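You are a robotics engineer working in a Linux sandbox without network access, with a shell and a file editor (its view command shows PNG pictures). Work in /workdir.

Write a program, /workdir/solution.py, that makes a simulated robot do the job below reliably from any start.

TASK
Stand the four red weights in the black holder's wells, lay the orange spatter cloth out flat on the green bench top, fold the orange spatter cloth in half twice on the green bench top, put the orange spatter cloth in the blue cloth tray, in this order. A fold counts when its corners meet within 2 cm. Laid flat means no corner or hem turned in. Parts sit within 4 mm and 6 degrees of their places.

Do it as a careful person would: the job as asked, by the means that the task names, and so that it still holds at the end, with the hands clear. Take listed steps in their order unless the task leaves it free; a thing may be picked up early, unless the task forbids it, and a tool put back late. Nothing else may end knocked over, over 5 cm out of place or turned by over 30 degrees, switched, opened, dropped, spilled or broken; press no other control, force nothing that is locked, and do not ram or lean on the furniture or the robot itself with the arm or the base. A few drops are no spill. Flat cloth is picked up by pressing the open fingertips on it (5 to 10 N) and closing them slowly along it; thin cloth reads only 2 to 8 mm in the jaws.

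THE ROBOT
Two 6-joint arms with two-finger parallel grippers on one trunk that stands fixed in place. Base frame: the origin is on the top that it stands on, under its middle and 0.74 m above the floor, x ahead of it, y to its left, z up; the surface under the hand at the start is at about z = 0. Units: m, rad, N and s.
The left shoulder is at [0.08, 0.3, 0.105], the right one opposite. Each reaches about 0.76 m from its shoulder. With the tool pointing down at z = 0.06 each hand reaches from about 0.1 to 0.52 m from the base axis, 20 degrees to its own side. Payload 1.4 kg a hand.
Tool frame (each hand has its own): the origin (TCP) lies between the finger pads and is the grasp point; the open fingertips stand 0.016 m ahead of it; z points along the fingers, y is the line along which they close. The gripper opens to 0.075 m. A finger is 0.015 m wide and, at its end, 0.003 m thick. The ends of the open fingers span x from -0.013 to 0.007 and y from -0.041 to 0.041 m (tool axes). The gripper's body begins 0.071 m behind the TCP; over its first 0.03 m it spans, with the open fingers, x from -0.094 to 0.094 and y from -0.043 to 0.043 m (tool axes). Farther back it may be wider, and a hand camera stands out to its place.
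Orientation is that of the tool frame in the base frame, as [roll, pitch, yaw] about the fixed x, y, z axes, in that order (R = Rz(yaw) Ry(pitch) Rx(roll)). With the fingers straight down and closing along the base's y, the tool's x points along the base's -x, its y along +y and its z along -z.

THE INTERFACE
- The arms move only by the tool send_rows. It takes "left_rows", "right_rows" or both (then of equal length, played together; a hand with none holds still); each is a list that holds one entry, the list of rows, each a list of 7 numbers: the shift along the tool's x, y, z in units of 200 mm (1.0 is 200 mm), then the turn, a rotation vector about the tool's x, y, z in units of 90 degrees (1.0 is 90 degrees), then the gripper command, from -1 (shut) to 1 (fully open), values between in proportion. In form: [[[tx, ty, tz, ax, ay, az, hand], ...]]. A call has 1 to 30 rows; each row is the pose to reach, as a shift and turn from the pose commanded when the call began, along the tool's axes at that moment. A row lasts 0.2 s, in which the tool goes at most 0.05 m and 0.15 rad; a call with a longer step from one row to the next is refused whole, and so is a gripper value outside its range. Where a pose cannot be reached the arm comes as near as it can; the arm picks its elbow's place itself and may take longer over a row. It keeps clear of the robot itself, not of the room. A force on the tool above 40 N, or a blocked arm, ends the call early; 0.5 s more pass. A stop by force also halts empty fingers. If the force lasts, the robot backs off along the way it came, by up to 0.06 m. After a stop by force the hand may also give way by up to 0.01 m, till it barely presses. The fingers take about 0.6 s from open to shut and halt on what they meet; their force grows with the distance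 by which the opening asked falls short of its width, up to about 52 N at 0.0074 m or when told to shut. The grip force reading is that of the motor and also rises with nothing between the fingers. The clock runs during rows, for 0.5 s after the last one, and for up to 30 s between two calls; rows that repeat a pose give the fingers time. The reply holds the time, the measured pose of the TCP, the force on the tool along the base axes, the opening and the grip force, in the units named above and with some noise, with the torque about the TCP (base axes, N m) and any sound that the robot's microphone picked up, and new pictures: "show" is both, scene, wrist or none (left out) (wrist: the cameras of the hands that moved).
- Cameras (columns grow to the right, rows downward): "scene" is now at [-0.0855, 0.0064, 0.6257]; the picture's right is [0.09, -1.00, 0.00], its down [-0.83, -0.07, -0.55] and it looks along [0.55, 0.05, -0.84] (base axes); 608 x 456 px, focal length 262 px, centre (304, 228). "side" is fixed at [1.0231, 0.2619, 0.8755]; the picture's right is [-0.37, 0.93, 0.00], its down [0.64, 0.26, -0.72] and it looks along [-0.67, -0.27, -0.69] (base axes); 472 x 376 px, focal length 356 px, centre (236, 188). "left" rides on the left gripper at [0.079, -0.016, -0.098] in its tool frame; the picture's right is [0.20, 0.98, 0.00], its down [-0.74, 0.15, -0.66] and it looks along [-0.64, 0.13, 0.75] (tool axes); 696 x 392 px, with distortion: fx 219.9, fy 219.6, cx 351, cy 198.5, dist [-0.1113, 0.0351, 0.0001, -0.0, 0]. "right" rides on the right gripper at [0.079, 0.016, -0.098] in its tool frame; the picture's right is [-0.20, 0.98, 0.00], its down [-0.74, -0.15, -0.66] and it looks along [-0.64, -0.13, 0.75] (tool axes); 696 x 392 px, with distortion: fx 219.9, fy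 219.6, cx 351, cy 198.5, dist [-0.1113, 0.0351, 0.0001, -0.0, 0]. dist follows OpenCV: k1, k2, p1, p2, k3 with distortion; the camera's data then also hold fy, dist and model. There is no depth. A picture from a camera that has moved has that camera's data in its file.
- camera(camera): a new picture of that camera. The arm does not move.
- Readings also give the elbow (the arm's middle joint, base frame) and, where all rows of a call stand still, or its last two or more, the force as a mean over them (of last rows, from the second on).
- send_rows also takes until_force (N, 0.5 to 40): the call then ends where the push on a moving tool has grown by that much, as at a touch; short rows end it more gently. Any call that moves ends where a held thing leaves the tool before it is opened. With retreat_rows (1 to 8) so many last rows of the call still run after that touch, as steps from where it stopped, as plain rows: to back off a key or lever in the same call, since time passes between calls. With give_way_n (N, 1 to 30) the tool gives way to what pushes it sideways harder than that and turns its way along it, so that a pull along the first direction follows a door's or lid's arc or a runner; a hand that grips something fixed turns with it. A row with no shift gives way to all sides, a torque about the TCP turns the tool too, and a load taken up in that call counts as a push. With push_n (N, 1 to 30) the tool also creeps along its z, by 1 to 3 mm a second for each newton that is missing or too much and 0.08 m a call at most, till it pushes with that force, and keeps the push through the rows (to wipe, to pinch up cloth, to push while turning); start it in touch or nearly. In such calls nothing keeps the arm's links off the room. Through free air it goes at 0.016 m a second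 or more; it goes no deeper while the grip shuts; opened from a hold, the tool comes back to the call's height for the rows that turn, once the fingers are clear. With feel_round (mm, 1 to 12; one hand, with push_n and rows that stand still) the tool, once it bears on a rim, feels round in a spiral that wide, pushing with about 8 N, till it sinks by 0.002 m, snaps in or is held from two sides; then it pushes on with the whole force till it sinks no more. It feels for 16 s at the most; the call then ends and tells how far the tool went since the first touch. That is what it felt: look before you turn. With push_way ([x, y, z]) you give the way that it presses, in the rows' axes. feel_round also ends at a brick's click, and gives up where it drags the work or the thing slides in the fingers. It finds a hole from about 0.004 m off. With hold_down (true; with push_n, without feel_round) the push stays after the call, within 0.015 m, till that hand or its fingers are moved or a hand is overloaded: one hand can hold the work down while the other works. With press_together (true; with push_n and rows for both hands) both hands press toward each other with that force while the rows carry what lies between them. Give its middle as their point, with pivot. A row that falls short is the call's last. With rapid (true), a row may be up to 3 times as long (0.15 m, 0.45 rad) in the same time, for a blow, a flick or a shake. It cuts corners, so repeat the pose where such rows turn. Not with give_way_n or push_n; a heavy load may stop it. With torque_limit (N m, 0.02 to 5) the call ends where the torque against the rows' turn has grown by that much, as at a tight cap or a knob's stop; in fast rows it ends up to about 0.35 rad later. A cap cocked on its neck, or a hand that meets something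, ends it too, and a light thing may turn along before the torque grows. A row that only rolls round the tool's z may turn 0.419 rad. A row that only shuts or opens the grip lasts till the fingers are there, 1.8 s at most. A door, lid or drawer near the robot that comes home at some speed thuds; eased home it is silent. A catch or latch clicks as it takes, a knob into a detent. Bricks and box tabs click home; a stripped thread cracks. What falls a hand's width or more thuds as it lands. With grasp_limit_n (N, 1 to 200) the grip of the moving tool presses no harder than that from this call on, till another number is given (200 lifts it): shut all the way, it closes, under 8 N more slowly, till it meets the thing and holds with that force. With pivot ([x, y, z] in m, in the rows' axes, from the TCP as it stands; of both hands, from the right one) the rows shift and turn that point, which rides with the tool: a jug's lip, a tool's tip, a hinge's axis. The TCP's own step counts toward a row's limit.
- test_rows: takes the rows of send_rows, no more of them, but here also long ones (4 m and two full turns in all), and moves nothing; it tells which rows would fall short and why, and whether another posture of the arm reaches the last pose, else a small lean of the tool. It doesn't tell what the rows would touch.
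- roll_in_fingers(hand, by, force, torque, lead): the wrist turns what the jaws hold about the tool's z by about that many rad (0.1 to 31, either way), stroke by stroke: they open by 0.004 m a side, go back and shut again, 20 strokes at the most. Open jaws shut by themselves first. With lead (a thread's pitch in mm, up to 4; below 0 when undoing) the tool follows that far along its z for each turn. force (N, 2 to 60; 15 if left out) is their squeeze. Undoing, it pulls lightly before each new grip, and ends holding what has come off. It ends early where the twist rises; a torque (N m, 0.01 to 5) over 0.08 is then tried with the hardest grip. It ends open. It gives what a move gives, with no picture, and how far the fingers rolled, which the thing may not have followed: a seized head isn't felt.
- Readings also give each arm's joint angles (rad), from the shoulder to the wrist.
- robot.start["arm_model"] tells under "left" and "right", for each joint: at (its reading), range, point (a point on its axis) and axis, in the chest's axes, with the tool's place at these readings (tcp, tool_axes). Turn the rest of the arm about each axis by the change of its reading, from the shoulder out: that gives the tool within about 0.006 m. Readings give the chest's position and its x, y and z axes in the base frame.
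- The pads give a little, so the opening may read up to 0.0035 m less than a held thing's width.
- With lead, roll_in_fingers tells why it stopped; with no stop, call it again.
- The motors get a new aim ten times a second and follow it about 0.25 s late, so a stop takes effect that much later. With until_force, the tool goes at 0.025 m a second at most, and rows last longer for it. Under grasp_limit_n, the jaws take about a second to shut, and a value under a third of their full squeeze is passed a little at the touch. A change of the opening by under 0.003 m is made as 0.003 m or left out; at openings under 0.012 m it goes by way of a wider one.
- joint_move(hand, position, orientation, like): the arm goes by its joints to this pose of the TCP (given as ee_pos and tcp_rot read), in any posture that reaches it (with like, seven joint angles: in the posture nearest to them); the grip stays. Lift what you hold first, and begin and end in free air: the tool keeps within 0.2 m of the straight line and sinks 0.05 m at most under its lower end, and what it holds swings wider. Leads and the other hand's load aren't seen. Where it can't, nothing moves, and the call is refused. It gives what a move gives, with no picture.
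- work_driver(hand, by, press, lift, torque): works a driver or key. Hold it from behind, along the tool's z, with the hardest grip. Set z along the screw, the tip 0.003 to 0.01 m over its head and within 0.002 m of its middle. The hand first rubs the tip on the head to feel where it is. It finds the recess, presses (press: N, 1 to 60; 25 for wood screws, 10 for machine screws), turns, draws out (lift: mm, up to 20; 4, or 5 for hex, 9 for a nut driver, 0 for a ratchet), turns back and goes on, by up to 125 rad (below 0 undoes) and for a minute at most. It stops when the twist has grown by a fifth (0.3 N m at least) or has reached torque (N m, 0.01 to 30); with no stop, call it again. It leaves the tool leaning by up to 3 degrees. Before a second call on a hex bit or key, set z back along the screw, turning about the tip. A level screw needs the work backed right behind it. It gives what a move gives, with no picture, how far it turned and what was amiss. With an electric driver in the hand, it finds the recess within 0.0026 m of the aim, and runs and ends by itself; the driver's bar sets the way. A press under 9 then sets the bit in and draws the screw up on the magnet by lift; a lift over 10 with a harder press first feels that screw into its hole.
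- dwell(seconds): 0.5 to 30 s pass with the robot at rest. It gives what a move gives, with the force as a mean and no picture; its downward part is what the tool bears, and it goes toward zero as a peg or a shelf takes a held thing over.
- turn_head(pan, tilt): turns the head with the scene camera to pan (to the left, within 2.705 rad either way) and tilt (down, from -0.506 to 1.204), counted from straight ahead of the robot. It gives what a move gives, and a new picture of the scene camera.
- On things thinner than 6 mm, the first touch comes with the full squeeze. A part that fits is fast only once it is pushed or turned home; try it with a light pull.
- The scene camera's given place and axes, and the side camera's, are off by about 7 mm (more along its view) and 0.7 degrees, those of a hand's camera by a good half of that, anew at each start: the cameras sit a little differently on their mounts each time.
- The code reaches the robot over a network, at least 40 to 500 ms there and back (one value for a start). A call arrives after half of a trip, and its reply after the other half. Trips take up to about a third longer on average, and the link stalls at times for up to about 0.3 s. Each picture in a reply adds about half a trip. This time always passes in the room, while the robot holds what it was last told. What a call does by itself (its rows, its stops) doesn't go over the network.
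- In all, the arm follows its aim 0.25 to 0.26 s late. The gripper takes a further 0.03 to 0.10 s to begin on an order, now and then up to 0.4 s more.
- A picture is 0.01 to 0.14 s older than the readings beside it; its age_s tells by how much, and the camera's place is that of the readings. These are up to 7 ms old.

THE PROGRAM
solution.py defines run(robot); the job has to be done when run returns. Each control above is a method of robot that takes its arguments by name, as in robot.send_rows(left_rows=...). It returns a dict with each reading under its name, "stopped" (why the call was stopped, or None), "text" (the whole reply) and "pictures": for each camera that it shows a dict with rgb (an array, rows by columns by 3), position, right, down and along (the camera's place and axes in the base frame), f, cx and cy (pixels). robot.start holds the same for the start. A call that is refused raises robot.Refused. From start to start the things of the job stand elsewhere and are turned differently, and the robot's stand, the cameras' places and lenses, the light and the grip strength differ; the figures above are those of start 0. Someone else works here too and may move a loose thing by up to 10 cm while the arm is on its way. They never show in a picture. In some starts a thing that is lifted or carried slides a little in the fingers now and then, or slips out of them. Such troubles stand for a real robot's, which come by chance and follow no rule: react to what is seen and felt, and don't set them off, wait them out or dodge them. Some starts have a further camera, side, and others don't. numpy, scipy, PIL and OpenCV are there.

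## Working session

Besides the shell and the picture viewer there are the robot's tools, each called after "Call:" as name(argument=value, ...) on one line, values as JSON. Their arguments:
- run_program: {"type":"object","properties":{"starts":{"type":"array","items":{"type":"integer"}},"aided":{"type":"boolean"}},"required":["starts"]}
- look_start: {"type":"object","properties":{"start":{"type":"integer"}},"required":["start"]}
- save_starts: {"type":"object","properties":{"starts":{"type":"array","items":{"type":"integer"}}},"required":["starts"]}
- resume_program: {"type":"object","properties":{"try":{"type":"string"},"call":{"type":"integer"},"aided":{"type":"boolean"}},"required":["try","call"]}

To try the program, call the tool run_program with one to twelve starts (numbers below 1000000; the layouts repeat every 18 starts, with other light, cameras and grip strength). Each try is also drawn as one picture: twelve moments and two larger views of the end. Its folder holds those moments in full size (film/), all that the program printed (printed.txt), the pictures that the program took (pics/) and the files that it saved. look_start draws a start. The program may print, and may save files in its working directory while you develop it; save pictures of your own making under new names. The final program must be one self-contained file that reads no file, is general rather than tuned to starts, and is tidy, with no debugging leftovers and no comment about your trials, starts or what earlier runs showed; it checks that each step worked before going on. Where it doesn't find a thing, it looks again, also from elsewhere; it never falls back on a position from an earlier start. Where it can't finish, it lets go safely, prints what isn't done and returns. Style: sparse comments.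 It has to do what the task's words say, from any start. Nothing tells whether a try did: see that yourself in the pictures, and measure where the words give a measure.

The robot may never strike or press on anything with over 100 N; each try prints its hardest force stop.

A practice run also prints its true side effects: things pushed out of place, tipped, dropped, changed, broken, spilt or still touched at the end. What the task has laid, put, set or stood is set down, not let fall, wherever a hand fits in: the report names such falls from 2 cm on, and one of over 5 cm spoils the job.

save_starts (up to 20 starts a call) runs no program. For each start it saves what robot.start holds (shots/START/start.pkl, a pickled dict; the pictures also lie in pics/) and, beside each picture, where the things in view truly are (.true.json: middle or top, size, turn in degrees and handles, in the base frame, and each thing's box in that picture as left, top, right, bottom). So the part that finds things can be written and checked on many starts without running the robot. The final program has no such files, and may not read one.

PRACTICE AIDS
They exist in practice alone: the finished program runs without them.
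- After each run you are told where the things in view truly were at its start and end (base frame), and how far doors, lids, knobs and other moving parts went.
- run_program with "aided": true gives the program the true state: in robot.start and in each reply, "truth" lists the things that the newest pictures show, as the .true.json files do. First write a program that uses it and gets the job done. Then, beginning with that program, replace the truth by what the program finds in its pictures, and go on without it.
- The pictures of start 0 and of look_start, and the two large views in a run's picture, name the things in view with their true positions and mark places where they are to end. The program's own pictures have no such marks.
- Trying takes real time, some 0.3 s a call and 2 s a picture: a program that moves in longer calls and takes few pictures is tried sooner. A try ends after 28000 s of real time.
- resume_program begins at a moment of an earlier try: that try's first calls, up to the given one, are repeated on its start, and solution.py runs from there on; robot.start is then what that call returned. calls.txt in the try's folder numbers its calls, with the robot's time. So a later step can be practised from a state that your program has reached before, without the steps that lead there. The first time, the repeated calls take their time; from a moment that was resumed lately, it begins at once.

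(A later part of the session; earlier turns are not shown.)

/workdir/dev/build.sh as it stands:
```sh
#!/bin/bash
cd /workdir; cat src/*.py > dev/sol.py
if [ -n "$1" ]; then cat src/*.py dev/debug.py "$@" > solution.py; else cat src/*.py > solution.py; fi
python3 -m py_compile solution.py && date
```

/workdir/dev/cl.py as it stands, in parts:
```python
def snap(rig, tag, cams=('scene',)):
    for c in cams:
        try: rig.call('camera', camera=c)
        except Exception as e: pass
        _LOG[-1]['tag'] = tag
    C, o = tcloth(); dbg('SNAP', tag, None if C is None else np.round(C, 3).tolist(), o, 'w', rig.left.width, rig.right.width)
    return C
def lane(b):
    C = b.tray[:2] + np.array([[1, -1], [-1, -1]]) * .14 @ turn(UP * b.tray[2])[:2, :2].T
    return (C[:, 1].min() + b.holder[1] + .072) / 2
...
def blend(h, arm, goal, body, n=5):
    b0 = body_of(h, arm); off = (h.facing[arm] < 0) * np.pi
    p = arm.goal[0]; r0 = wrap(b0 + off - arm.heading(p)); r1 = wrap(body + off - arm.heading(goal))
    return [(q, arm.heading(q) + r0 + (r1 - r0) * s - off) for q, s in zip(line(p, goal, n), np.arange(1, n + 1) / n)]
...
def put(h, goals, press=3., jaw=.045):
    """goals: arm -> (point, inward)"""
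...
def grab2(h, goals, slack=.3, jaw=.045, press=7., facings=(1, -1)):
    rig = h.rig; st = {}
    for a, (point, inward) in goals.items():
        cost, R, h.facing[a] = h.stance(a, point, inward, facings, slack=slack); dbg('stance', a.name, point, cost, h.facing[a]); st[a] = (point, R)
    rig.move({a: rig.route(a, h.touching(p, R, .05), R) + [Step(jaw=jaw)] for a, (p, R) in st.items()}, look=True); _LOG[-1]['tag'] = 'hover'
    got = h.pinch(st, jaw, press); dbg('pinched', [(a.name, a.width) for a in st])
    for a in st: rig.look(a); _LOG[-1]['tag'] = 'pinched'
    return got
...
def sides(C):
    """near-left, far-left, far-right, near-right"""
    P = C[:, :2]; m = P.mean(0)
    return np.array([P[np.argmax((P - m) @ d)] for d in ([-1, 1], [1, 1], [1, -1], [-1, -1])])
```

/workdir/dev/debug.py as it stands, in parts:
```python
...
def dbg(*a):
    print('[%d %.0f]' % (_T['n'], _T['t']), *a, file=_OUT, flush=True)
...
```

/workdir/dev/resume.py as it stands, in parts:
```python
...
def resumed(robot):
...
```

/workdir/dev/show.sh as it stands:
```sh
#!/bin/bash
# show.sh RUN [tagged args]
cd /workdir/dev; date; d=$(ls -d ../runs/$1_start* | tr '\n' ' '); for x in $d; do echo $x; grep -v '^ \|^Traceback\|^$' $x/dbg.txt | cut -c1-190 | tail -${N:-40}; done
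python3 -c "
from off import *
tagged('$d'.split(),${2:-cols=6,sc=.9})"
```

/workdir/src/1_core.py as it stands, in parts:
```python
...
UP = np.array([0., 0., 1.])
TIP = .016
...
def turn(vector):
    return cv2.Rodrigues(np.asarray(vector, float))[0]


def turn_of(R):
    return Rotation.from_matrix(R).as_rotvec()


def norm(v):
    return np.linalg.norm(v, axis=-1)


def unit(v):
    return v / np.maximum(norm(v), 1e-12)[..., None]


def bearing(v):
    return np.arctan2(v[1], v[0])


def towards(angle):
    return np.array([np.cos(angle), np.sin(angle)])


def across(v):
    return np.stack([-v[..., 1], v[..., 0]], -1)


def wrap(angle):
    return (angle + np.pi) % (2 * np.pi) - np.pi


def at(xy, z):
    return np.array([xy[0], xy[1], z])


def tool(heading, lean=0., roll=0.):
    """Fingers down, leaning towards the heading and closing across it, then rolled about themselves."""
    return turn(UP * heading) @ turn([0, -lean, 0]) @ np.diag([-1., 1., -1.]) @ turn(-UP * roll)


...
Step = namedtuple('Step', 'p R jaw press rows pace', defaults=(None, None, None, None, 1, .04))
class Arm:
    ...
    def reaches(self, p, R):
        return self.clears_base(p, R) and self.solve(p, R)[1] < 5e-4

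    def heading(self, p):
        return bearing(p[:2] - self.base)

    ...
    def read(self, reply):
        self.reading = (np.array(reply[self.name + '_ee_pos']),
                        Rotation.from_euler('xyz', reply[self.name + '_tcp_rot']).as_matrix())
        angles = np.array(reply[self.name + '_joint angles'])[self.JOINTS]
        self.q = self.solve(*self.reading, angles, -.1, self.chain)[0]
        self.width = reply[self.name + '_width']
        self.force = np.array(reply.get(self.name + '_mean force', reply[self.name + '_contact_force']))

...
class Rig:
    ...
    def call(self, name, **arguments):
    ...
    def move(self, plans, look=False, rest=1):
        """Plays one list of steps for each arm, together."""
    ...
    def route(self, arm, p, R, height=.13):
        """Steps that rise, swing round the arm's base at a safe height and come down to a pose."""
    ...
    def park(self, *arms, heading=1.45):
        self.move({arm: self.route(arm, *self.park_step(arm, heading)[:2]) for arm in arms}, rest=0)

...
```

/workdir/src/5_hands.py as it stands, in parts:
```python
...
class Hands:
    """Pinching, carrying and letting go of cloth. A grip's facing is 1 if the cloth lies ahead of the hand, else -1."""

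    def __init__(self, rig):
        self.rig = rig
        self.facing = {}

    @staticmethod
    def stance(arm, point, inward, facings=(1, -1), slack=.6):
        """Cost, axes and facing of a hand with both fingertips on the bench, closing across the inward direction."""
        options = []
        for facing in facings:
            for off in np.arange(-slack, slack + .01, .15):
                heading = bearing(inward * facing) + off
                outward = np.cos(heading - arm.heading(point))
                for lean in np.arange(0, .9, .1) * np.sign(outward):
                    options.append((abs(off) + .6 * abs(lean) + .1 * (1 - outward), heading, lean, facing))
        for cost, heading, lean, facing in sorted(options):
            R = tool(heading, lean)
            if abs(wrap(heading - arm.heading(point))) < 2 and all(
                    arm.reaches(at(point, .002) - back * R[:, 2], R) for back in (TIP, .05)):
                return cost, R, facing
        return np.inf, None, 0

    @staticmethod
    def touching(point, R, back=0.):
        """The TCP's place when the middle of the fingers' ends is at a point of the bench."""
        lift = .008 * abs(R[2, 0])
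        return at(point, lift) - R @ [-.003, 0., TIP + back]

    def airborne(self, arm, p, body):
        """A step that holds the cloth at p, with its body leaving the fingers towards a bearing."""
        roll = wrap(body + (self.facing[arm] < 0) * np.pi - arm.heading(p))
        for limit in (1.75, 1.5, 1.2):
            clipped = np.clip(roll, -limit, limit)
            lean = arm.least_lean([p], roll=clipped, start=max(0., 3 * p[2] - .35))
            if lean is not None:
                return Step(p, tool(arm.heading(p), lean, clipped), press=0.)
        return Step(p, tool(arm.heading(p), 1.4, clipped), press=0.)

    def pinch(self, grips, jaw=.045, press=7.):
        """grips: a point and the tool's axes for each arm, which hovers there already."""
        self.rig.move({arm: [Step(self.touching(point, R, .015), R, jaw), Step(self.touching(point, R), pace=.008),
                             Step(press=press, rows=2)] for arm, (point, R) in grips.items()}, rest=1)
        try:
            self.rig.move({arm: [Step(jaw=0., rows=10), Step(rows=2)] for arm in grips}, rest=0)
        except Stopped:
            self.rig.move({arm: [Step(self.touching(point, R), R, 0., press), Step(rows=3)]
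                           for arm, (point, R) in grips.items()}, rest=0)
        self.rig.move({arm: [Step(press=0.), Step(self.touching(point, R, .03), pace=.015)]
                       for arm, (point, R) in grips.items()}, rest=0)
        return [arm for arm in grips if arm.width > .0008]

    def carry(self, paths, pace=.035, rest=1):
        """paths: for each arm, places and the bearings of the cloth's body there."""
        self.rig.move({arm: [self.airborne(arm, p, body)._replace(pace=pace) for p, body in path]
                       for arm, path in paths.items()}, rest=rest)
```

```bash
/workdir/dev/show.sh 013
```

```text
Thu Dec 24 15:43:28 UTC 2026
../runs/013_start16
[131 0] mid 0.03672539213484282
[134 331] SNAP start [[0.536, -0.192, 0.001], [0.224, -0.158, 0.017], [0.214, 0.215, 0.004], [0.519, 0.22, 0.002]] 0.83 w 0.0451 0.0451
[134 331] stance left [0.5021 0.2016] 0.0498609284160803 -1
[134 331] stance right [ 0.5176 -0.1751] 0.10686673154189025 -1
[138 345] pinched [('left', 0.0018), ('right', 0.0021)]
[144 350] SNAP hang [[0.33, -0.17, 0.439], [0.301, -0.164, 0.082], [0.295, 0.241, 0.074], [0.309, 0.237, 0.468]] 0.11 w 0.0018 0.0021
[149 359] SNAP laid [[0.698, -0.169, 0.023], [0.339, -0.171, 0.005], [0.318, 0.237, 0.003], [0.69, 0.232, 0.043]] 0.87 w 0.0018 0.0021
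[153 368] SNAP over [[0.605, -0.154, -0.154], [0.345, -0.173, 0.005], [0.325, 0.238, 0.003], [0.611, 0.254, -0.133]] 0.66 w 0.0497 0.05
[153 368] sides [0.4086 0.3054 0.4115 0.3171]
[153 368] stance left [0.3435 0.2212] 0.010652741245489317 1
[153 368] stance right [ 0.3618 -0.1545] 0.007315416341687531 1
[157 385] pinched [('left', 0.0028), ('right', 0.0024)]
[160 389] REACH left  row 12 (row 12: the arm would meet the robot's body; short by 0.003 m and 0.105 rad)
[160 389] Traceback (most recent call last):
<run_path>.Stopped: left hand out of reach, approached as far as the arm can
[160 389] real 190
```

View /workdir/view/a.png

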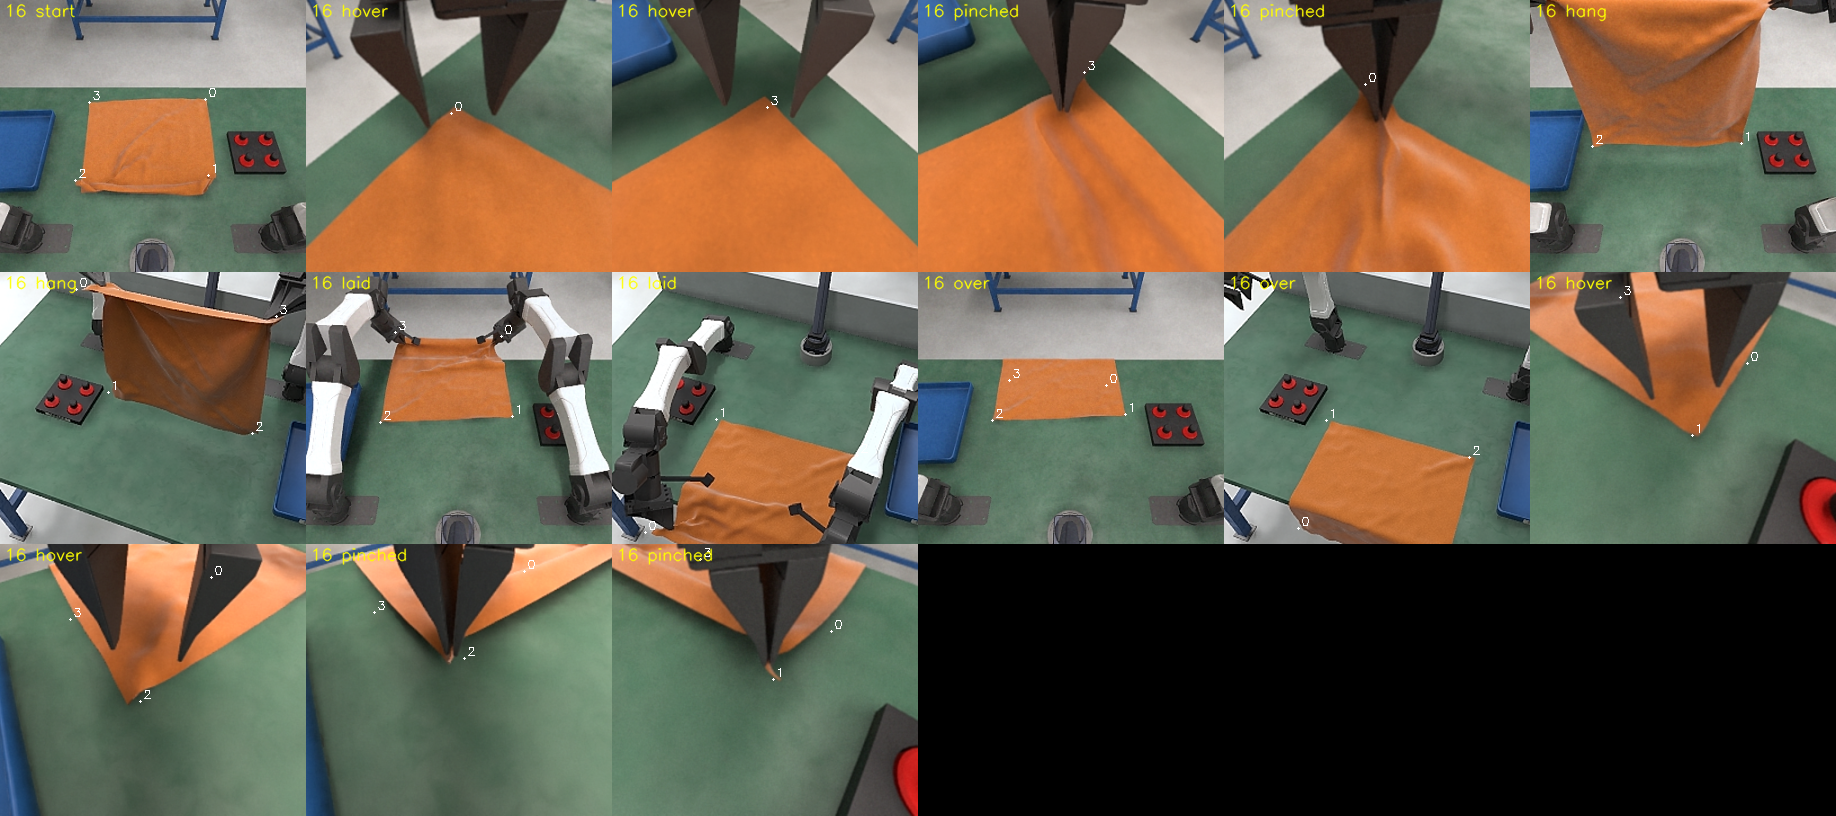

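```bash
cd /workdir; python3 - <<'E'
s=open('src/5_hands.py').read()
a=s.index("    def airborne"); b=s.index("    def pinch")
s=s[:a]+'''    @staticmethod
    def nearest_axes(arm, p, roll):
        """The tool's axes at p with the least lean and about this roll."""
        leans = np.arange(-.6, 1.9, .07)
        leans = leans[np.argsort(np.abs(leans - max(0., 3 * p[2] - .35) - .01))]
        for wanted in (np.clip(roll, -1.85, 1.85), np.clip(roll, -1.4, 1.4), np.copysign(1., roll)):
            for lean in leans:
                R = tool(arm.heading(p), lean, wanted)
                if arm.reaches(p, R):
                    return R
        return tool(arm.heading(p), np.clip(3 * p[2] + .5, 0, 1.4), np.clip(roll, -1.4, 1.4))

    def airborne(self, arm, p, body):
        """A step that holds the cloth at p, with its body leaving the fingers towards a bearing."""
        return Step(p, self.nearest_axes(arm, p, wrap(body + (self.facing[arm] < 0) * np.pi - arm.heading(p))), press=0.)

'''+s[b:]
s+='''
    def slide(self, strokes, press=5.):
        """strokes: for each arm, the two points between which its shut fingers drag the cloth along the bench."""
        poses = {}
        for arm, ends in strokes.items():
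            roll = -.6 * arm.side * (min(norm(xy - arm.base) for xy in ends) < .2)
            poses[arm] = [(xy, self.nearest_axes(arm, at(xy, TIP), roll)) for xy in ends]
        self.rig.move({arm: self.rig.route(arm, self.touching(*a, .04), a[1]) + [
            Step(jaw=0.), Step(self.touching(*a), pace=.01), Step(press=press, rows=2), Step(self.touching(*b), b[1], pace=.012),
            Step(rows=2), Step(press=0.), Step(self.touching(*b, .04), pace=.02)] for arm, (a, b) in poses.items()})
'''
open('src/5_hands.py','w').write(s)
E
cat >> dev/cl.py <<'E'
def mism(C):
    D = norm(C[:, None, :2] - C[None, :, :2]); o = np.argsort(D[0])[1]; r = [k for k in (1, 2, 3) if k != o]
    return np.round((C[o] - C[0])[:2] * 1000), np.round((C[r[1]] - C[r[0]])[:2] * 1000), (0, o, *r)
E
cat > dev/e_c4.py <<'E'
@guarded
def run(robot):
    rig, b = resumed(robot); h = Hands(rig); A, B = rig.arms; mid = lane(b); dbg('mid', mid)
    C = snap(rig, 'over'); Q = sides(C); l, r = Q[0], Q[3]; e = unit(r - l); n = across(e); m = (l + r) / 2
    h.slide({a: (m + .03 * n - a.side * .12 * e, np.array([.165 + .03, mid + a.side * .12])) for a in rig.arms})
    rig.park(*rig.arms)
    C = snap(rig, 'flat', ('scene', 'side')); dbg('sides', norm(C - np.roll(C, 1, 0)))
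    Q = sides(C); l, r = (Q[0] + Q[1]) / 2, (Q[2] + Q[3]) / 2; e = unit(r - l)
    grab2(h, {A: (l + .016 * e, e), B: (r - .016 * e, -e)}, slack=0., jaw=.035, facings=(1,))
    span = norm(r - l) - .032
    def both(x, z, n=4): return {a: blend(h, a, np.array([x, mid + a.side * span / 2, z]), -a.side * np.pi / 2, n) for a in rig.arms}
    h.carry(both(.42, .24), pace=.03); h.carry(both(.47, .24, 2), rest=2)
    snap(rig, 'doubled', ('side',))
    h.carry(both(.23, .04), pace=.025)
    snap(rig, 'laid', ('scene', 'left', 'right'))
    put(h, {a: (np.array([.215, mid + a.side * span / 2]), towards(-a.side * np.pi / 2)) for a in rig.arms}, press=0., jaw=.02)
    rig.park(*rig.arms); C = snap(rig, 'fold1', ('scene', 'side')); dbg(mism(C))
E
python3 dev/resume.py 013_start16 153 dev/cl.py dev/e_c4.py
```

```text
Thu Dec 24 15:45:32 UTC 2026
```

Call:
resume_program(try="013_start16", call=153, aided=true)

```text
start 16: the program ran to its end; ended at 379 s after 4 calls; force stops 0; side effects: spatter cloth is still touched; picture: runs/014_start16/film.png
truly, at the start (base frame, m): red cloth weight middle [0.436, -0.221, 0.023], turned 67.0 degrees; red cloth weight middle [0.447, -0.362, 0.023], turned 47.0 degrees; red cloth weight middle [0.516, -0.195, 0.023], turned -90.0 degrees; red cloth weight middle [0.505, -0.441, 0.023], turned 49.0 degrees; orange spatter cloth middle [0.265, 0.1, 0.022], its own corners [[0.245, -0.031, 0.001], [0.344, 0.072, 0.002], [0.155, 0.233, 0.001], [0.251, -0.006, 0.033]], 19% lying open; green bench top top [0.235, 0.05, 0.0], turned 90.0 degrees; cloth tray top [0.318, 0.458, 0.004], turned 92.0 degrees; blue cloth tray middle [0.318, 0.458, 0.015], turned 92.0 degrees
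truly, at the end (base frame, m): red cloth weight middle [0.272, -0.274, 0.028], turned 73.0 degrees; red cloth weight middle [0.273, -0.346, 0.028], turned 44.0 degrees; red cloth weight middle [0.346, -0.273, 0.028], turned -97.0 degrees; red cloth weight middle [0.345, -0.347, 0.028], turned 57.0 degrees; orange spatter cloth middle [0.447, 0.035, -0.004], its own corners [[0.612, -0.167, -0.058], [0.249, -0.171, 0.005], [0.242, 0.24, 0.002], [0.62, 0.241, -0.051]], 89% lying open; green bench top top [0.235, 0.05, 0.0], turned 90.0 degrees; cloth tray top [0.318, 0.458, 0.004], turned 92.0 degrees; blue cloth tray middle [0.318, 0.458, 0.015], turned 92.0 degrees
^^^^^^^^^^^^^^^^^^^^^^
  File "solution.py", line 235, in move
    self.play(tracks, look, rest)
    ~~~~~~~~~^^^^^^^^^^^^^^^^^^^^
  File "solution.py", line 987, in _played
    try: _play(self, tracks, look, rest)
         ~~~~~^^^^^^^^^^^^^^^^^^^^^^^^^^
  File "solution.py", line 269, in play
    raise Stopped(reason)
<run_path>.Stopped: right hand out of reach, approached as far as the arm can
```

```bash
/workdir/dev/show.sh 014
```

```text
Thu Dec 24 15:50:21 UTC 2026
../runs/014_start16
[154 0] mid 0.03672539213484282
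[155 0] SNAP over [[0.605, -0.154, -0.154], [0.345, -0.173, 0.005], [0.325, 0.238, 0.003], [0.611, 0.254, -0.133]] 0.66 w 0.0749 0.0749
[157 379] REACH right row 15 (row 15: the arm would meet the other arm; short by 0.004 m and 0.0 rad)
[157 379] Traceback (most recent call last):
<run_path>.Stopped: right hand out of reach, approached as far as the arm can
[157 379] real 21
```

View /workdir/view/a.png

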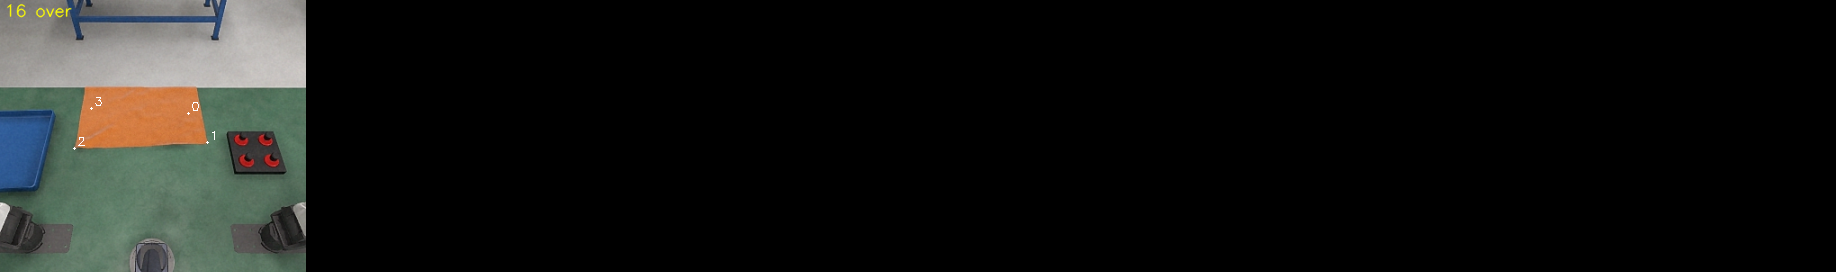

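```bash
cd /workdir; cat > dev/e_map.py <<'E'
import re
@guarded
def run(robot):
    rig, b = resumed(robot); A, B = rig.arms
    def test(poses):
        kw = {}
        for a, P in poses.items():
            p, R = a.aim
            kw[a.name + '_rows'] = [[[*(R.T @ (q - p) / .2).tolist(), *(turn_of(R.T @ Q) / (np.pi / 2)).tolist(), 0.] for q, Q in P]]
        try: return rig.call('test_rows', **kw)['text']
        except robot.Refused as e: return 'REFUSED ' + str(e)
    rig.move({a: rig.route(a, np.array([.3, a.side * .18, .1]), tool(-a.side * .8)) for a in rig.arms})
    ds = np.arange(.32, .03, -.01)
    for x, ang in ((.3, 0), (.3, .6), (.3, -1.)):
      e = towards(np.pi / 2 + ang)
      for yaw in (0, .4, .8, 1.2, 1.57):
        for lean in (0, .3, .6, .9):
            P = {a: [(at([x, 0] + a.side * d / 2 * e, .016), turn(UP * ang) @ turn([-a.side * lean, 0, 0]) @ tool(-a.side * yaw)) for d in ds] for a in rig.arms}
            t = test(P); m = re.findall(r'\(row (\d+): ([^;]*)', t)
            dbg('MAP', ang, yaw, lean, [('%.2f' % ds[int(k) - 1], w[8:]) for k, w in m], t[:60] if not m else '')
E
python3 dev/resume.py 013_start16 153 dev/cl.py dev/e_map.py
```

```text
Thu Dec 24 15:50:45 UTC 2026
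```

Call:
resume_program(try="013_start16", call=153)

```text
start 16: the program ran to its end; ended at 379 s after 62 calls; force stops 0; side effects: none; picture: runs/015_start16/film.png
truly, at the start (base frame, m): red cloth weight middle [0.436, -0.221, 0.023], turned 67.0 degrees; red cloth weight middle [0.447, -0.362, 0.023], turned 47.0 degrees; red cloth weight middle [0.516, -0.195, 0.023], turned -90.0 degrees; red cloth weight middle [0.505, -0.441, 0.023], turned 49.0 degrees; orange spatter cloth middle [0.265, 0.1, 0.022], its own corners [[0.245, -0.031, 0.001], [0.344, 0.072, 0.002], [0.155, 0.233, 0.001], [0.251, -0.006, 0.033]], 19% lying open; green bench top top [0.235, 0.05, 0.0], turned 90.0 degrees; cloth tray top [0.318, 0.458, 0.004], turned 92.0 degrees; blue cloth tray middle [0.318, 0.458, 0.015], turned 92.0 degrees
truly, at the end (base frame, m): red cloth weight middle [0.272, -0.274, 0.028], turned 73.0 degrees; red cloth weight middle [0.273, -0.346, 0.028], turned 44.0 degrees; red cloth weight middle [0.346, -0.273, 0.028], turned -97.0 degrees; red cloth weight middle [0.345, -0.347, 0.028], turned 57.0 degrees; orange spatter cloth middle [0.515, 0.041, -0.026], its own corners [[0.605, -0.154, -0.154], [0.345, -0.173, 0.005], [0.325, 0.238, 0.003], [0.611, 0.254, -0.133]], 66% lying open; green bench top top [0.235, 0.05, 0.0], turned 90.0 degrees; cloth tray top [0.318, 0.458, 0.004], turned 92.0 degrees; blue cloth tray middle [0.318, 0.458, 0.015], turned 92.0 degrees
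```

```bash
cd /workdir; cut -d' ' -f4- runs/015_start16/dbg.txt | sed 's/would meet the//g' | cut -c1-150
```

```text
0 0 0 [] every row is in reach
0 0 0.3 [] every row is in reach
0 0 0.6 [] every row is in reach
0 0 0.9 [] every row is in reach
0 0.4 0 [('0.19', ' other arm')] 
0 0.4 0.3 [('0.09', ' other arm')] 
0 0.4 0.6 [] every row is in reach
0 0.4 0.9 [] every row is in reach
0 0.8 0 [('0.22', ' other arm')] 
0 0.8 0.3 [('0.12', ' other arm')] 
0 0.8 0.6 [] every row is in reach
0 0.8 0.9 [] every row is in reach
0 1.2 0 [] every row is in reach
0 1.2 0.3 [('0.14', ' other arm')] 
0 1.2 0.6 [] every row is in reach
0 1.2 0.9 [] every row is in reach
0 1.57 0 [] every row is in reach
0 1.57 0.3 [] every row is in reach
0 1.57 0.6 [('0.04', ' other arm')] 
0 1.57 0.9 [] every row is in reach
0.6 0 0 [] every row is in reach
0.6 0 0.3 [('0.03', ' other arm')] 
0.6 0 0.6 [] every row is in reach
0.6 0 0.9 [] every row is in reach
0.6 0.4 0 [] every row is in reach
0.6 0.4 0.3 [] every row is in reach
0.6 0.4 0.6 [] every row is in reach
0.6 0.4 0.9 [] every row is in reach
0.6 0.8 0 [] every row is in reach
0.6 0.8 0.3 [('0.09', ' other arm')] 
0.6 0.8 0.6 [] every row is in reach
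0.6 0.8 0.9 [('0.32', " robot's body")] 
0.6 1.2 0 [] every row is in reach
0.6 1.2 0.3 [] every row is in reach
0.6 1.2 0.6 [('0.32', " robot's body")] 
0.6 1.2 0.9 [('0.32', " robot's body")] 
0.6 1.57 0 [('0.22', ' other arm')] 
0.6 1.57 0.3 [] every row is in reach
0.6 1.57 0.6 [('0.32', " robot's body")] 
0.6 1.57 0.9 [('0.32', 'at its end (1 is at the shoulder)')] 
-1.0 0 0 [] every row is in reach
-1.0 0 0.3 [('0.03', ' other arm')] 
-1.0 0 0.6 [('0.32', 'at its end (1 is at the shoulder)')] 
-1.0 0 0.9 [('0.32', 'at its end (1 is at the shoulder)'), ('0.32', ' 6 at its end (1 is at the shoulder)')] 
-1.0 0.4 0 [] every row is in reach
-1.0 0.4 0.3 [] every row is in reach
-1.0 0.4 0.6 [('0.32', 'at its end (1 is at the shoulder)')] 
-1.0 0.4 0.9 [('0.32', 'at its end (1 is at the shoulder)')] 
-1.0 0.8 0 [] every row is in reach
-1.0 0.8 0.3 [] every row is in reach
-1.0 0.8 0.6 [('0.32', 'at its end (1 is at the shoulder)')] 
-1.0 0.8 0.9 [('0.32', 'at its end (1 is at the shoulder)')] 
-1.0 1.2 0 [] every row is in reach
-1.0 1.2 0.3 [] every row is in reach
-1.0 1.2 0.6 [('0.32', 'at its end (1 is at the shoulder)')] 
-1.0 1.2 0.9 [('0.32', 'at its end (1 is at the shoulder)')] 
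-1.0 1.57 0 [('0.21', ' other arm')] 
-1.0 1.57 0.3 [] every row is in reach
-1.0 1.57 0.6 [('0.32', ' 6 at its end (1 is at the shoulder)')] 
-1.0 1.57 0.9 [('0.32', 'at its end (1 is at the shoulder)')] 
37
```

```bash
cd /workdir; python3 - <<'E'
s=open('src/5_hands.py').read()
s=s.replace('''        poses = {}
        for arm, ends in strokes.items():
            roll = -.6 * arm.side * (min(norm(xy - arm.base) for xy in ends) < .2)
            poses[arm] = [(xy, self.nearest_axes(arm, at(xy, TIP), roll)) for xy in ends]
''','''        poses = {arm: [(xy, self.nearest_axes(arm, at(xy, TIP), -arm.heading(xy))) for xy in ends]
                 for arm, ends in strokes.items()}
''')
open('src/5_hands.py','w').write(s)
E
python3 dev/resume.py 013_start16 153 dev/cl.py dev/e_c4.py
```

```text
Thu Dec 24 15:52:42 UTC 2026
```

Call:
resume_program(try="013_start16", call=153, aided=true)

```text
start 16: the program ran to its end; ended at 421 s after 26 calls; force stops 0; side effects: none; picture: runs/016_start16/film.png
truly, at the start (base frame, m): red cloth weight middle [0.436, -0.221, 0.023], turned 67.0 degrees; red cloth weight middle [0.447, -0.362, 0.023], turned 47.0 degrees; red cloth weight middle [0.516, -0.195, 0.023], turned -90.0 degrees; red cloth weight middle [0.505, -0.441, 0.023], turned 49.0 degrees; orange spatter cloth middle [0.265, 0.1, 0.022], its own corners [[0.245, -0.031, 0.001], [0.344, 0.072, 0.002], [0.155, 0.233, 0.001], [0.251, -0.006, 0.033]], 19% lying open; green bench top top [0.235, 0.05, 0.0], turned 90.0 degrees; cloth tray top [0.318, 0.458, 0.004], turned 92.0 degrees; blue cloth tray middle [0.318, 0.458, 0.015], turned 92.0 degrees
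truly, at the end (base frame, m): red cloth weight middle [0.272, -0.274, 0.028], turned 73.0 degrees; red cloth weight middle [0.273, -0.346, 0.028], turned 44.0 degrees; red cloth weight middle [0.346, -0.273, 0.028], turned -97.0 degrees; red cloth weight middle [0.345, -0.347, 0.028], turned 57.0 degrees; orange spatter cloth middle [0.302, 0.036, 0.004], its own corners [[0.41, -0.171, 0.003], [0.32, -0.167, 0.001], [0.334, 0.238, 0.001], [0.402, 0.235, 0.002]], 50% lying open; green bench top top [0.235, 0.05, 0.0], turned 90.0 degrees; cloth tray top [0.318, 0.458, 0.004], turned 92.0 degrees; blue cloth tray middle [0.318, 0.458, 0.015], turned 92.0 degrees
```

```bash
/workdir/dev/show.sh 016 "cols=4,sc=1.3"
```

```text
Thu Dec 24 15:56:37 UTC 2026
../runs/016_start16
[154 0] mid 0.03672539213484282
[155 0] SNAP over [[0.605, -0.154, -0.154], [0.345, -0.173, 0.005], [0.325, 0.238, 0.003], [0.611, 0.254, -0.133]] 0.66 w 0.0749 0.0749
[160 386] SNAP flat [[0.592, -0.172, 0.001], [0.179, -0.169, 0.005], [0.18, 0.241, 0.002], [0.596, 0.237, 0.002]] 0.98 w 0.0 0.0
[160 386] sides [0.409 0.413 0.41  0.416]
[160 386] stance left [0.3879 0.223 ] 0.07774069531408034 1
[160 386] stance right [ 0.3856 -0.1545] 0.0586551497343824 1
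[165 401] pinched [('left', 0.0014), ('right', 0.0018)]
[170 405] SNAP doubled [[0.427, -0.161, 0.023], [0.431, -0.163, 0.054], [0.426, 0.245, 0.033], [0.484, 0.197, 0.023]] 0.15 w 0.0014 0.0018
[174 409] SNAP laid [[0.414, -0.173, 0.005], [0.319, -0.168, 0.001], [0.338, 0.233, 0.001], [0.412, 0.229, 0.001]] 0.49 w 0.0014 0.0018
[174 409] put stance left 0.056692514917517735
[174 409] put stance right 0.030971570278456963
[179 421] SNAP fold1 [[0.41, -0.171, 0.003], [0.32, -0.167, 0.001], [0.334, 0.238, 0.001], [0.402, 0.235, 0.002]] 0.5 w 0.0199 0.0199
[179 421] (array([-90.,   4.]), array([68., -3.]), (0, np.int64(1), 2, 3))
[179 421] real 167
```

View /workdir/view/a.png

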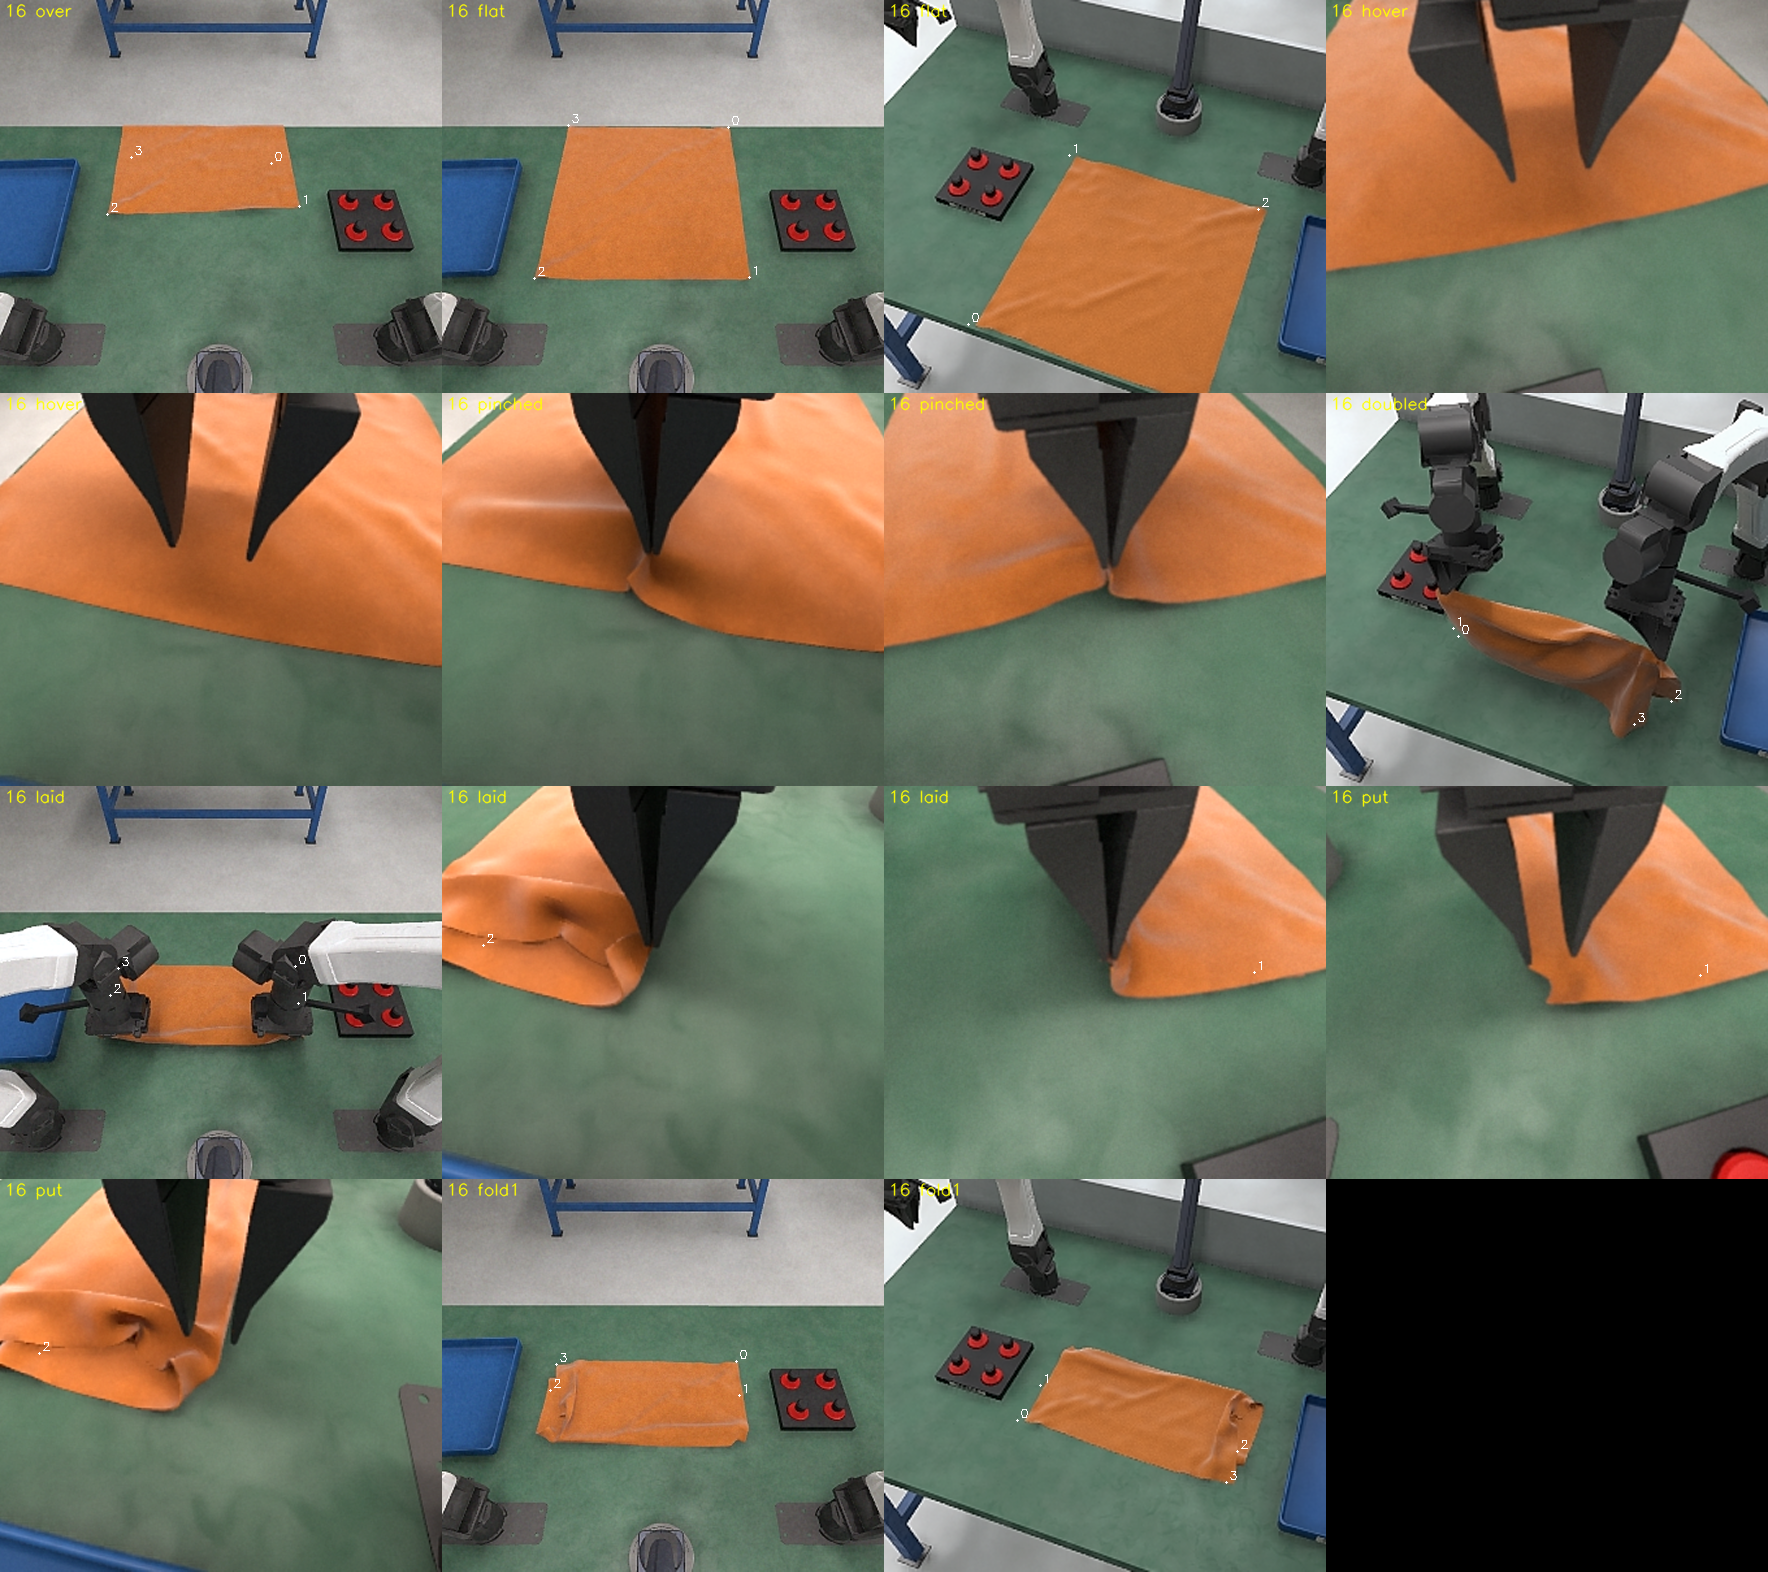

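```bash
cd /workdir; cat >> dev/cl.py <<'E'
def corner_goals(P, Q, centre, depth=.025):
    out = []
    for c in (P, Q):
        d = unit(centre - c); out.append((c + depth * d, d))
    return out
E
cat > dev/e_c5.py <<'E'
@guarded
def run(robot):
    rig, b = resumed(robot); h = Hands(rig); A, B = rig.arms; mid = lane(b); dbg('mid', mid)
    C = snap(rig, 'flat'); Q = sides(C); l, r = Q[1], Q[2]
    gl, gr = corner_goals(l, r, Q.mean(0))
    grab2(h, {A: gl, B: gr}, slack=.45, facings=(-1,))
    span = norm(gl[0] - gr[0]) + .005
    def both(x, z, n=4, body=-.7): return {a: blend(h, a, np.array([x, mid + a.side * span / 2, z]), -a.side * (np.pi / 2 - body), n) for a in rig.arms}
    h.carry(both(.46, .25)); h.carry(both(.5, .44), rest=4)
    snap(rig, 'hang', ('side',))
    h.carry(both(.47, .39, 2), rest=0, pace=.025); h.carry(both(.22, .17, 5), pace=.025)
    C = snap(rig, 'half', ('scene', 'side'))
    low = C[np.argsort(C[:, 2])[:2], :2]; l, r = low[np.argsort(-low[:, 1])]; e = unit(r - l); n = -across(e); m = (l + r) / 2
    ends = {a: m + .018 * n - a.side * e * (span - .005) / 2 for a in rig.arms}
    def to(back, z, k=3): return {a: blend(h, a, at(ends[a] + back * n, z), bearing(n + a.side * e), k) for a in rig.arms}
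    h.carry(to(.19, .2, 2), rest=0, pace=.025); h.carry(to(.03, .06), pace=.02)
    snap(rig, 'near', ('scene', 'left', 'right'))
    put(h, {a: (ends[a], unit(n + a.side * e)) for a in rig.arms})
    rig.park(*rig.arms); C = snap(rig, 'fold1', ('scene', 'side')); dbg(mism(C))
E
python3 dev/resume.py 016_start16 160 dev/cl.py dev/e_c5.py
```

```text
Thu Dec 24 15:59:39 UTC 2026
```

Call:
resume_program(try="016_start16", call=160, aided=true)

```text
start 16: the program ran to its end; ended at 434 s after 24 calls; force stops 0; side effects: none; picture: runs/017_start16/film.png
truly, at the start (base frame, m): red cloth weight middle [0.436, -0.221, 0.023], turned 67.0 degrees; red cloth weight middle [0.447, -0.362, 0.023], turned 47.0 degrees; red cloth weight middle [0.516, -0.195, 0.023], turned -90.0 degrees; red cloth weight middle [0.505, -0.441, 0.023], turned 49.0 degrees; orange spatter cloth middle [0.265, 0.1, 0.022], its own corners [[0.245, -0.031, 0.001], [0.344, 0.072, 0.002], [0.155, 0.233, 0.001], [0.251, -0.006, 0.033]], 19% lying open; green bench top top [0.235, 0.05, 0.0], turned 90.0 degrees; cloth tray top [0.318, 0.458, 0.004], turned 92.0 degrees; blue cloth tray middle [0.318, 0.458, 0.015], turned 92.0 degrees
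truly, at the end (base frame, m): red cloth weight middle [0.272, -0.274, 0.028], turned 73.0 degrees; red cloth weight middle [0.273, -0.346, 0.028], turned 44.0 degrees; red cloth weight middle [0.346, -0.273, 0.028], turned -97.0 degrees; red cloth weight middle [0.345, -0.347, 0.028], turned 57.0 degrees; orange spatter cloth middle [0.357, 0.049, 0.004], its own corners [[0.466, -0.139, 0.001], [0.447, -0.163, 0.001], [0.457, 0.25, 0.002], [0.428, 0.248, 0.012]], 47% lying open; green bench top top [0.235, 0.05, 0.0], turned 90.0 degrees; cloth tray top [0.318, 0.458, 0.004], turned 92.0 degrees; blue cloth tray middle [0.318, 0.458, 0.015], turned 92.0 degrees
```

```bash
/workdir/dev/show.sh 017 "cols=5,sc=1.05"
```

```text
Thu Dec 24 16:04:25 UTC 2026
../runs/017_start16
[161 0] mid 0.03672539213484282
[162 0] SNAP flat [[0.592, -0.172, 0.001], [0.179, -0.169, 0.005], [0.18, 0.241, 0.002], [0.596, 0.237, 0.002]] 0.98 w 0.0749 0.0749
[162 0] stance left [0.578  0.2196] 0.21970139759211083 -1
[162 0] stance right [ 0.5744 -0.1543] 0.2914485777025905 -1
[166 405] pinched [('left', 0.0021), ('right', 0.0018)]
[169 408] SHORT left goal [0.46   0.2262 0.25  ] is [0.4561 0.2134 0.2554]
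[171 411] SNAP hang [[0.549, -0.143, 0.437], [0.468, -0.158, 0.072], [0.482, 0.252, 0.079], [0.536, 0.226, 0.398]] 0.12 w 0.0021 0.0018
[173 417] SHORT right goal [ 0.22   -0.1527  0.17  ] is [ 0.2212 -0.1398  0.1762]
[175 417] SNAP half [[0.252, -0.146, 0.132], [0.445, -0.172, 0.001], [0.456, 0.242, 0.001], [0.251, 0.212, 0.123]] 0.6 w 0.0021 0.0018
[180 421] SNAP near [[0.429, -0.148, 0.015], [0.44, -0.172, 0.001], [0.459, 0.241, 0.001], [0.41, 0.231, 0.003]] 0.49 w 0.0021 0.0018
[180 421] put stance left 0.042781655132928344
[180 421] put stance right 0.06339800873373135
[184 433] SNAP fold1 [[0.466, -0.139, 0.001], [0.447, -0.163, 0.001], [0.457, 0.25, 0.002], [0.428, 0.248, 0.012]] 0.47 w 0.0451 0.0448
[184 433] (array([-19., -24.]), array([-29.,  -2.]), (0, np.int64(1), 2, 3))
[184 433] real 191
```

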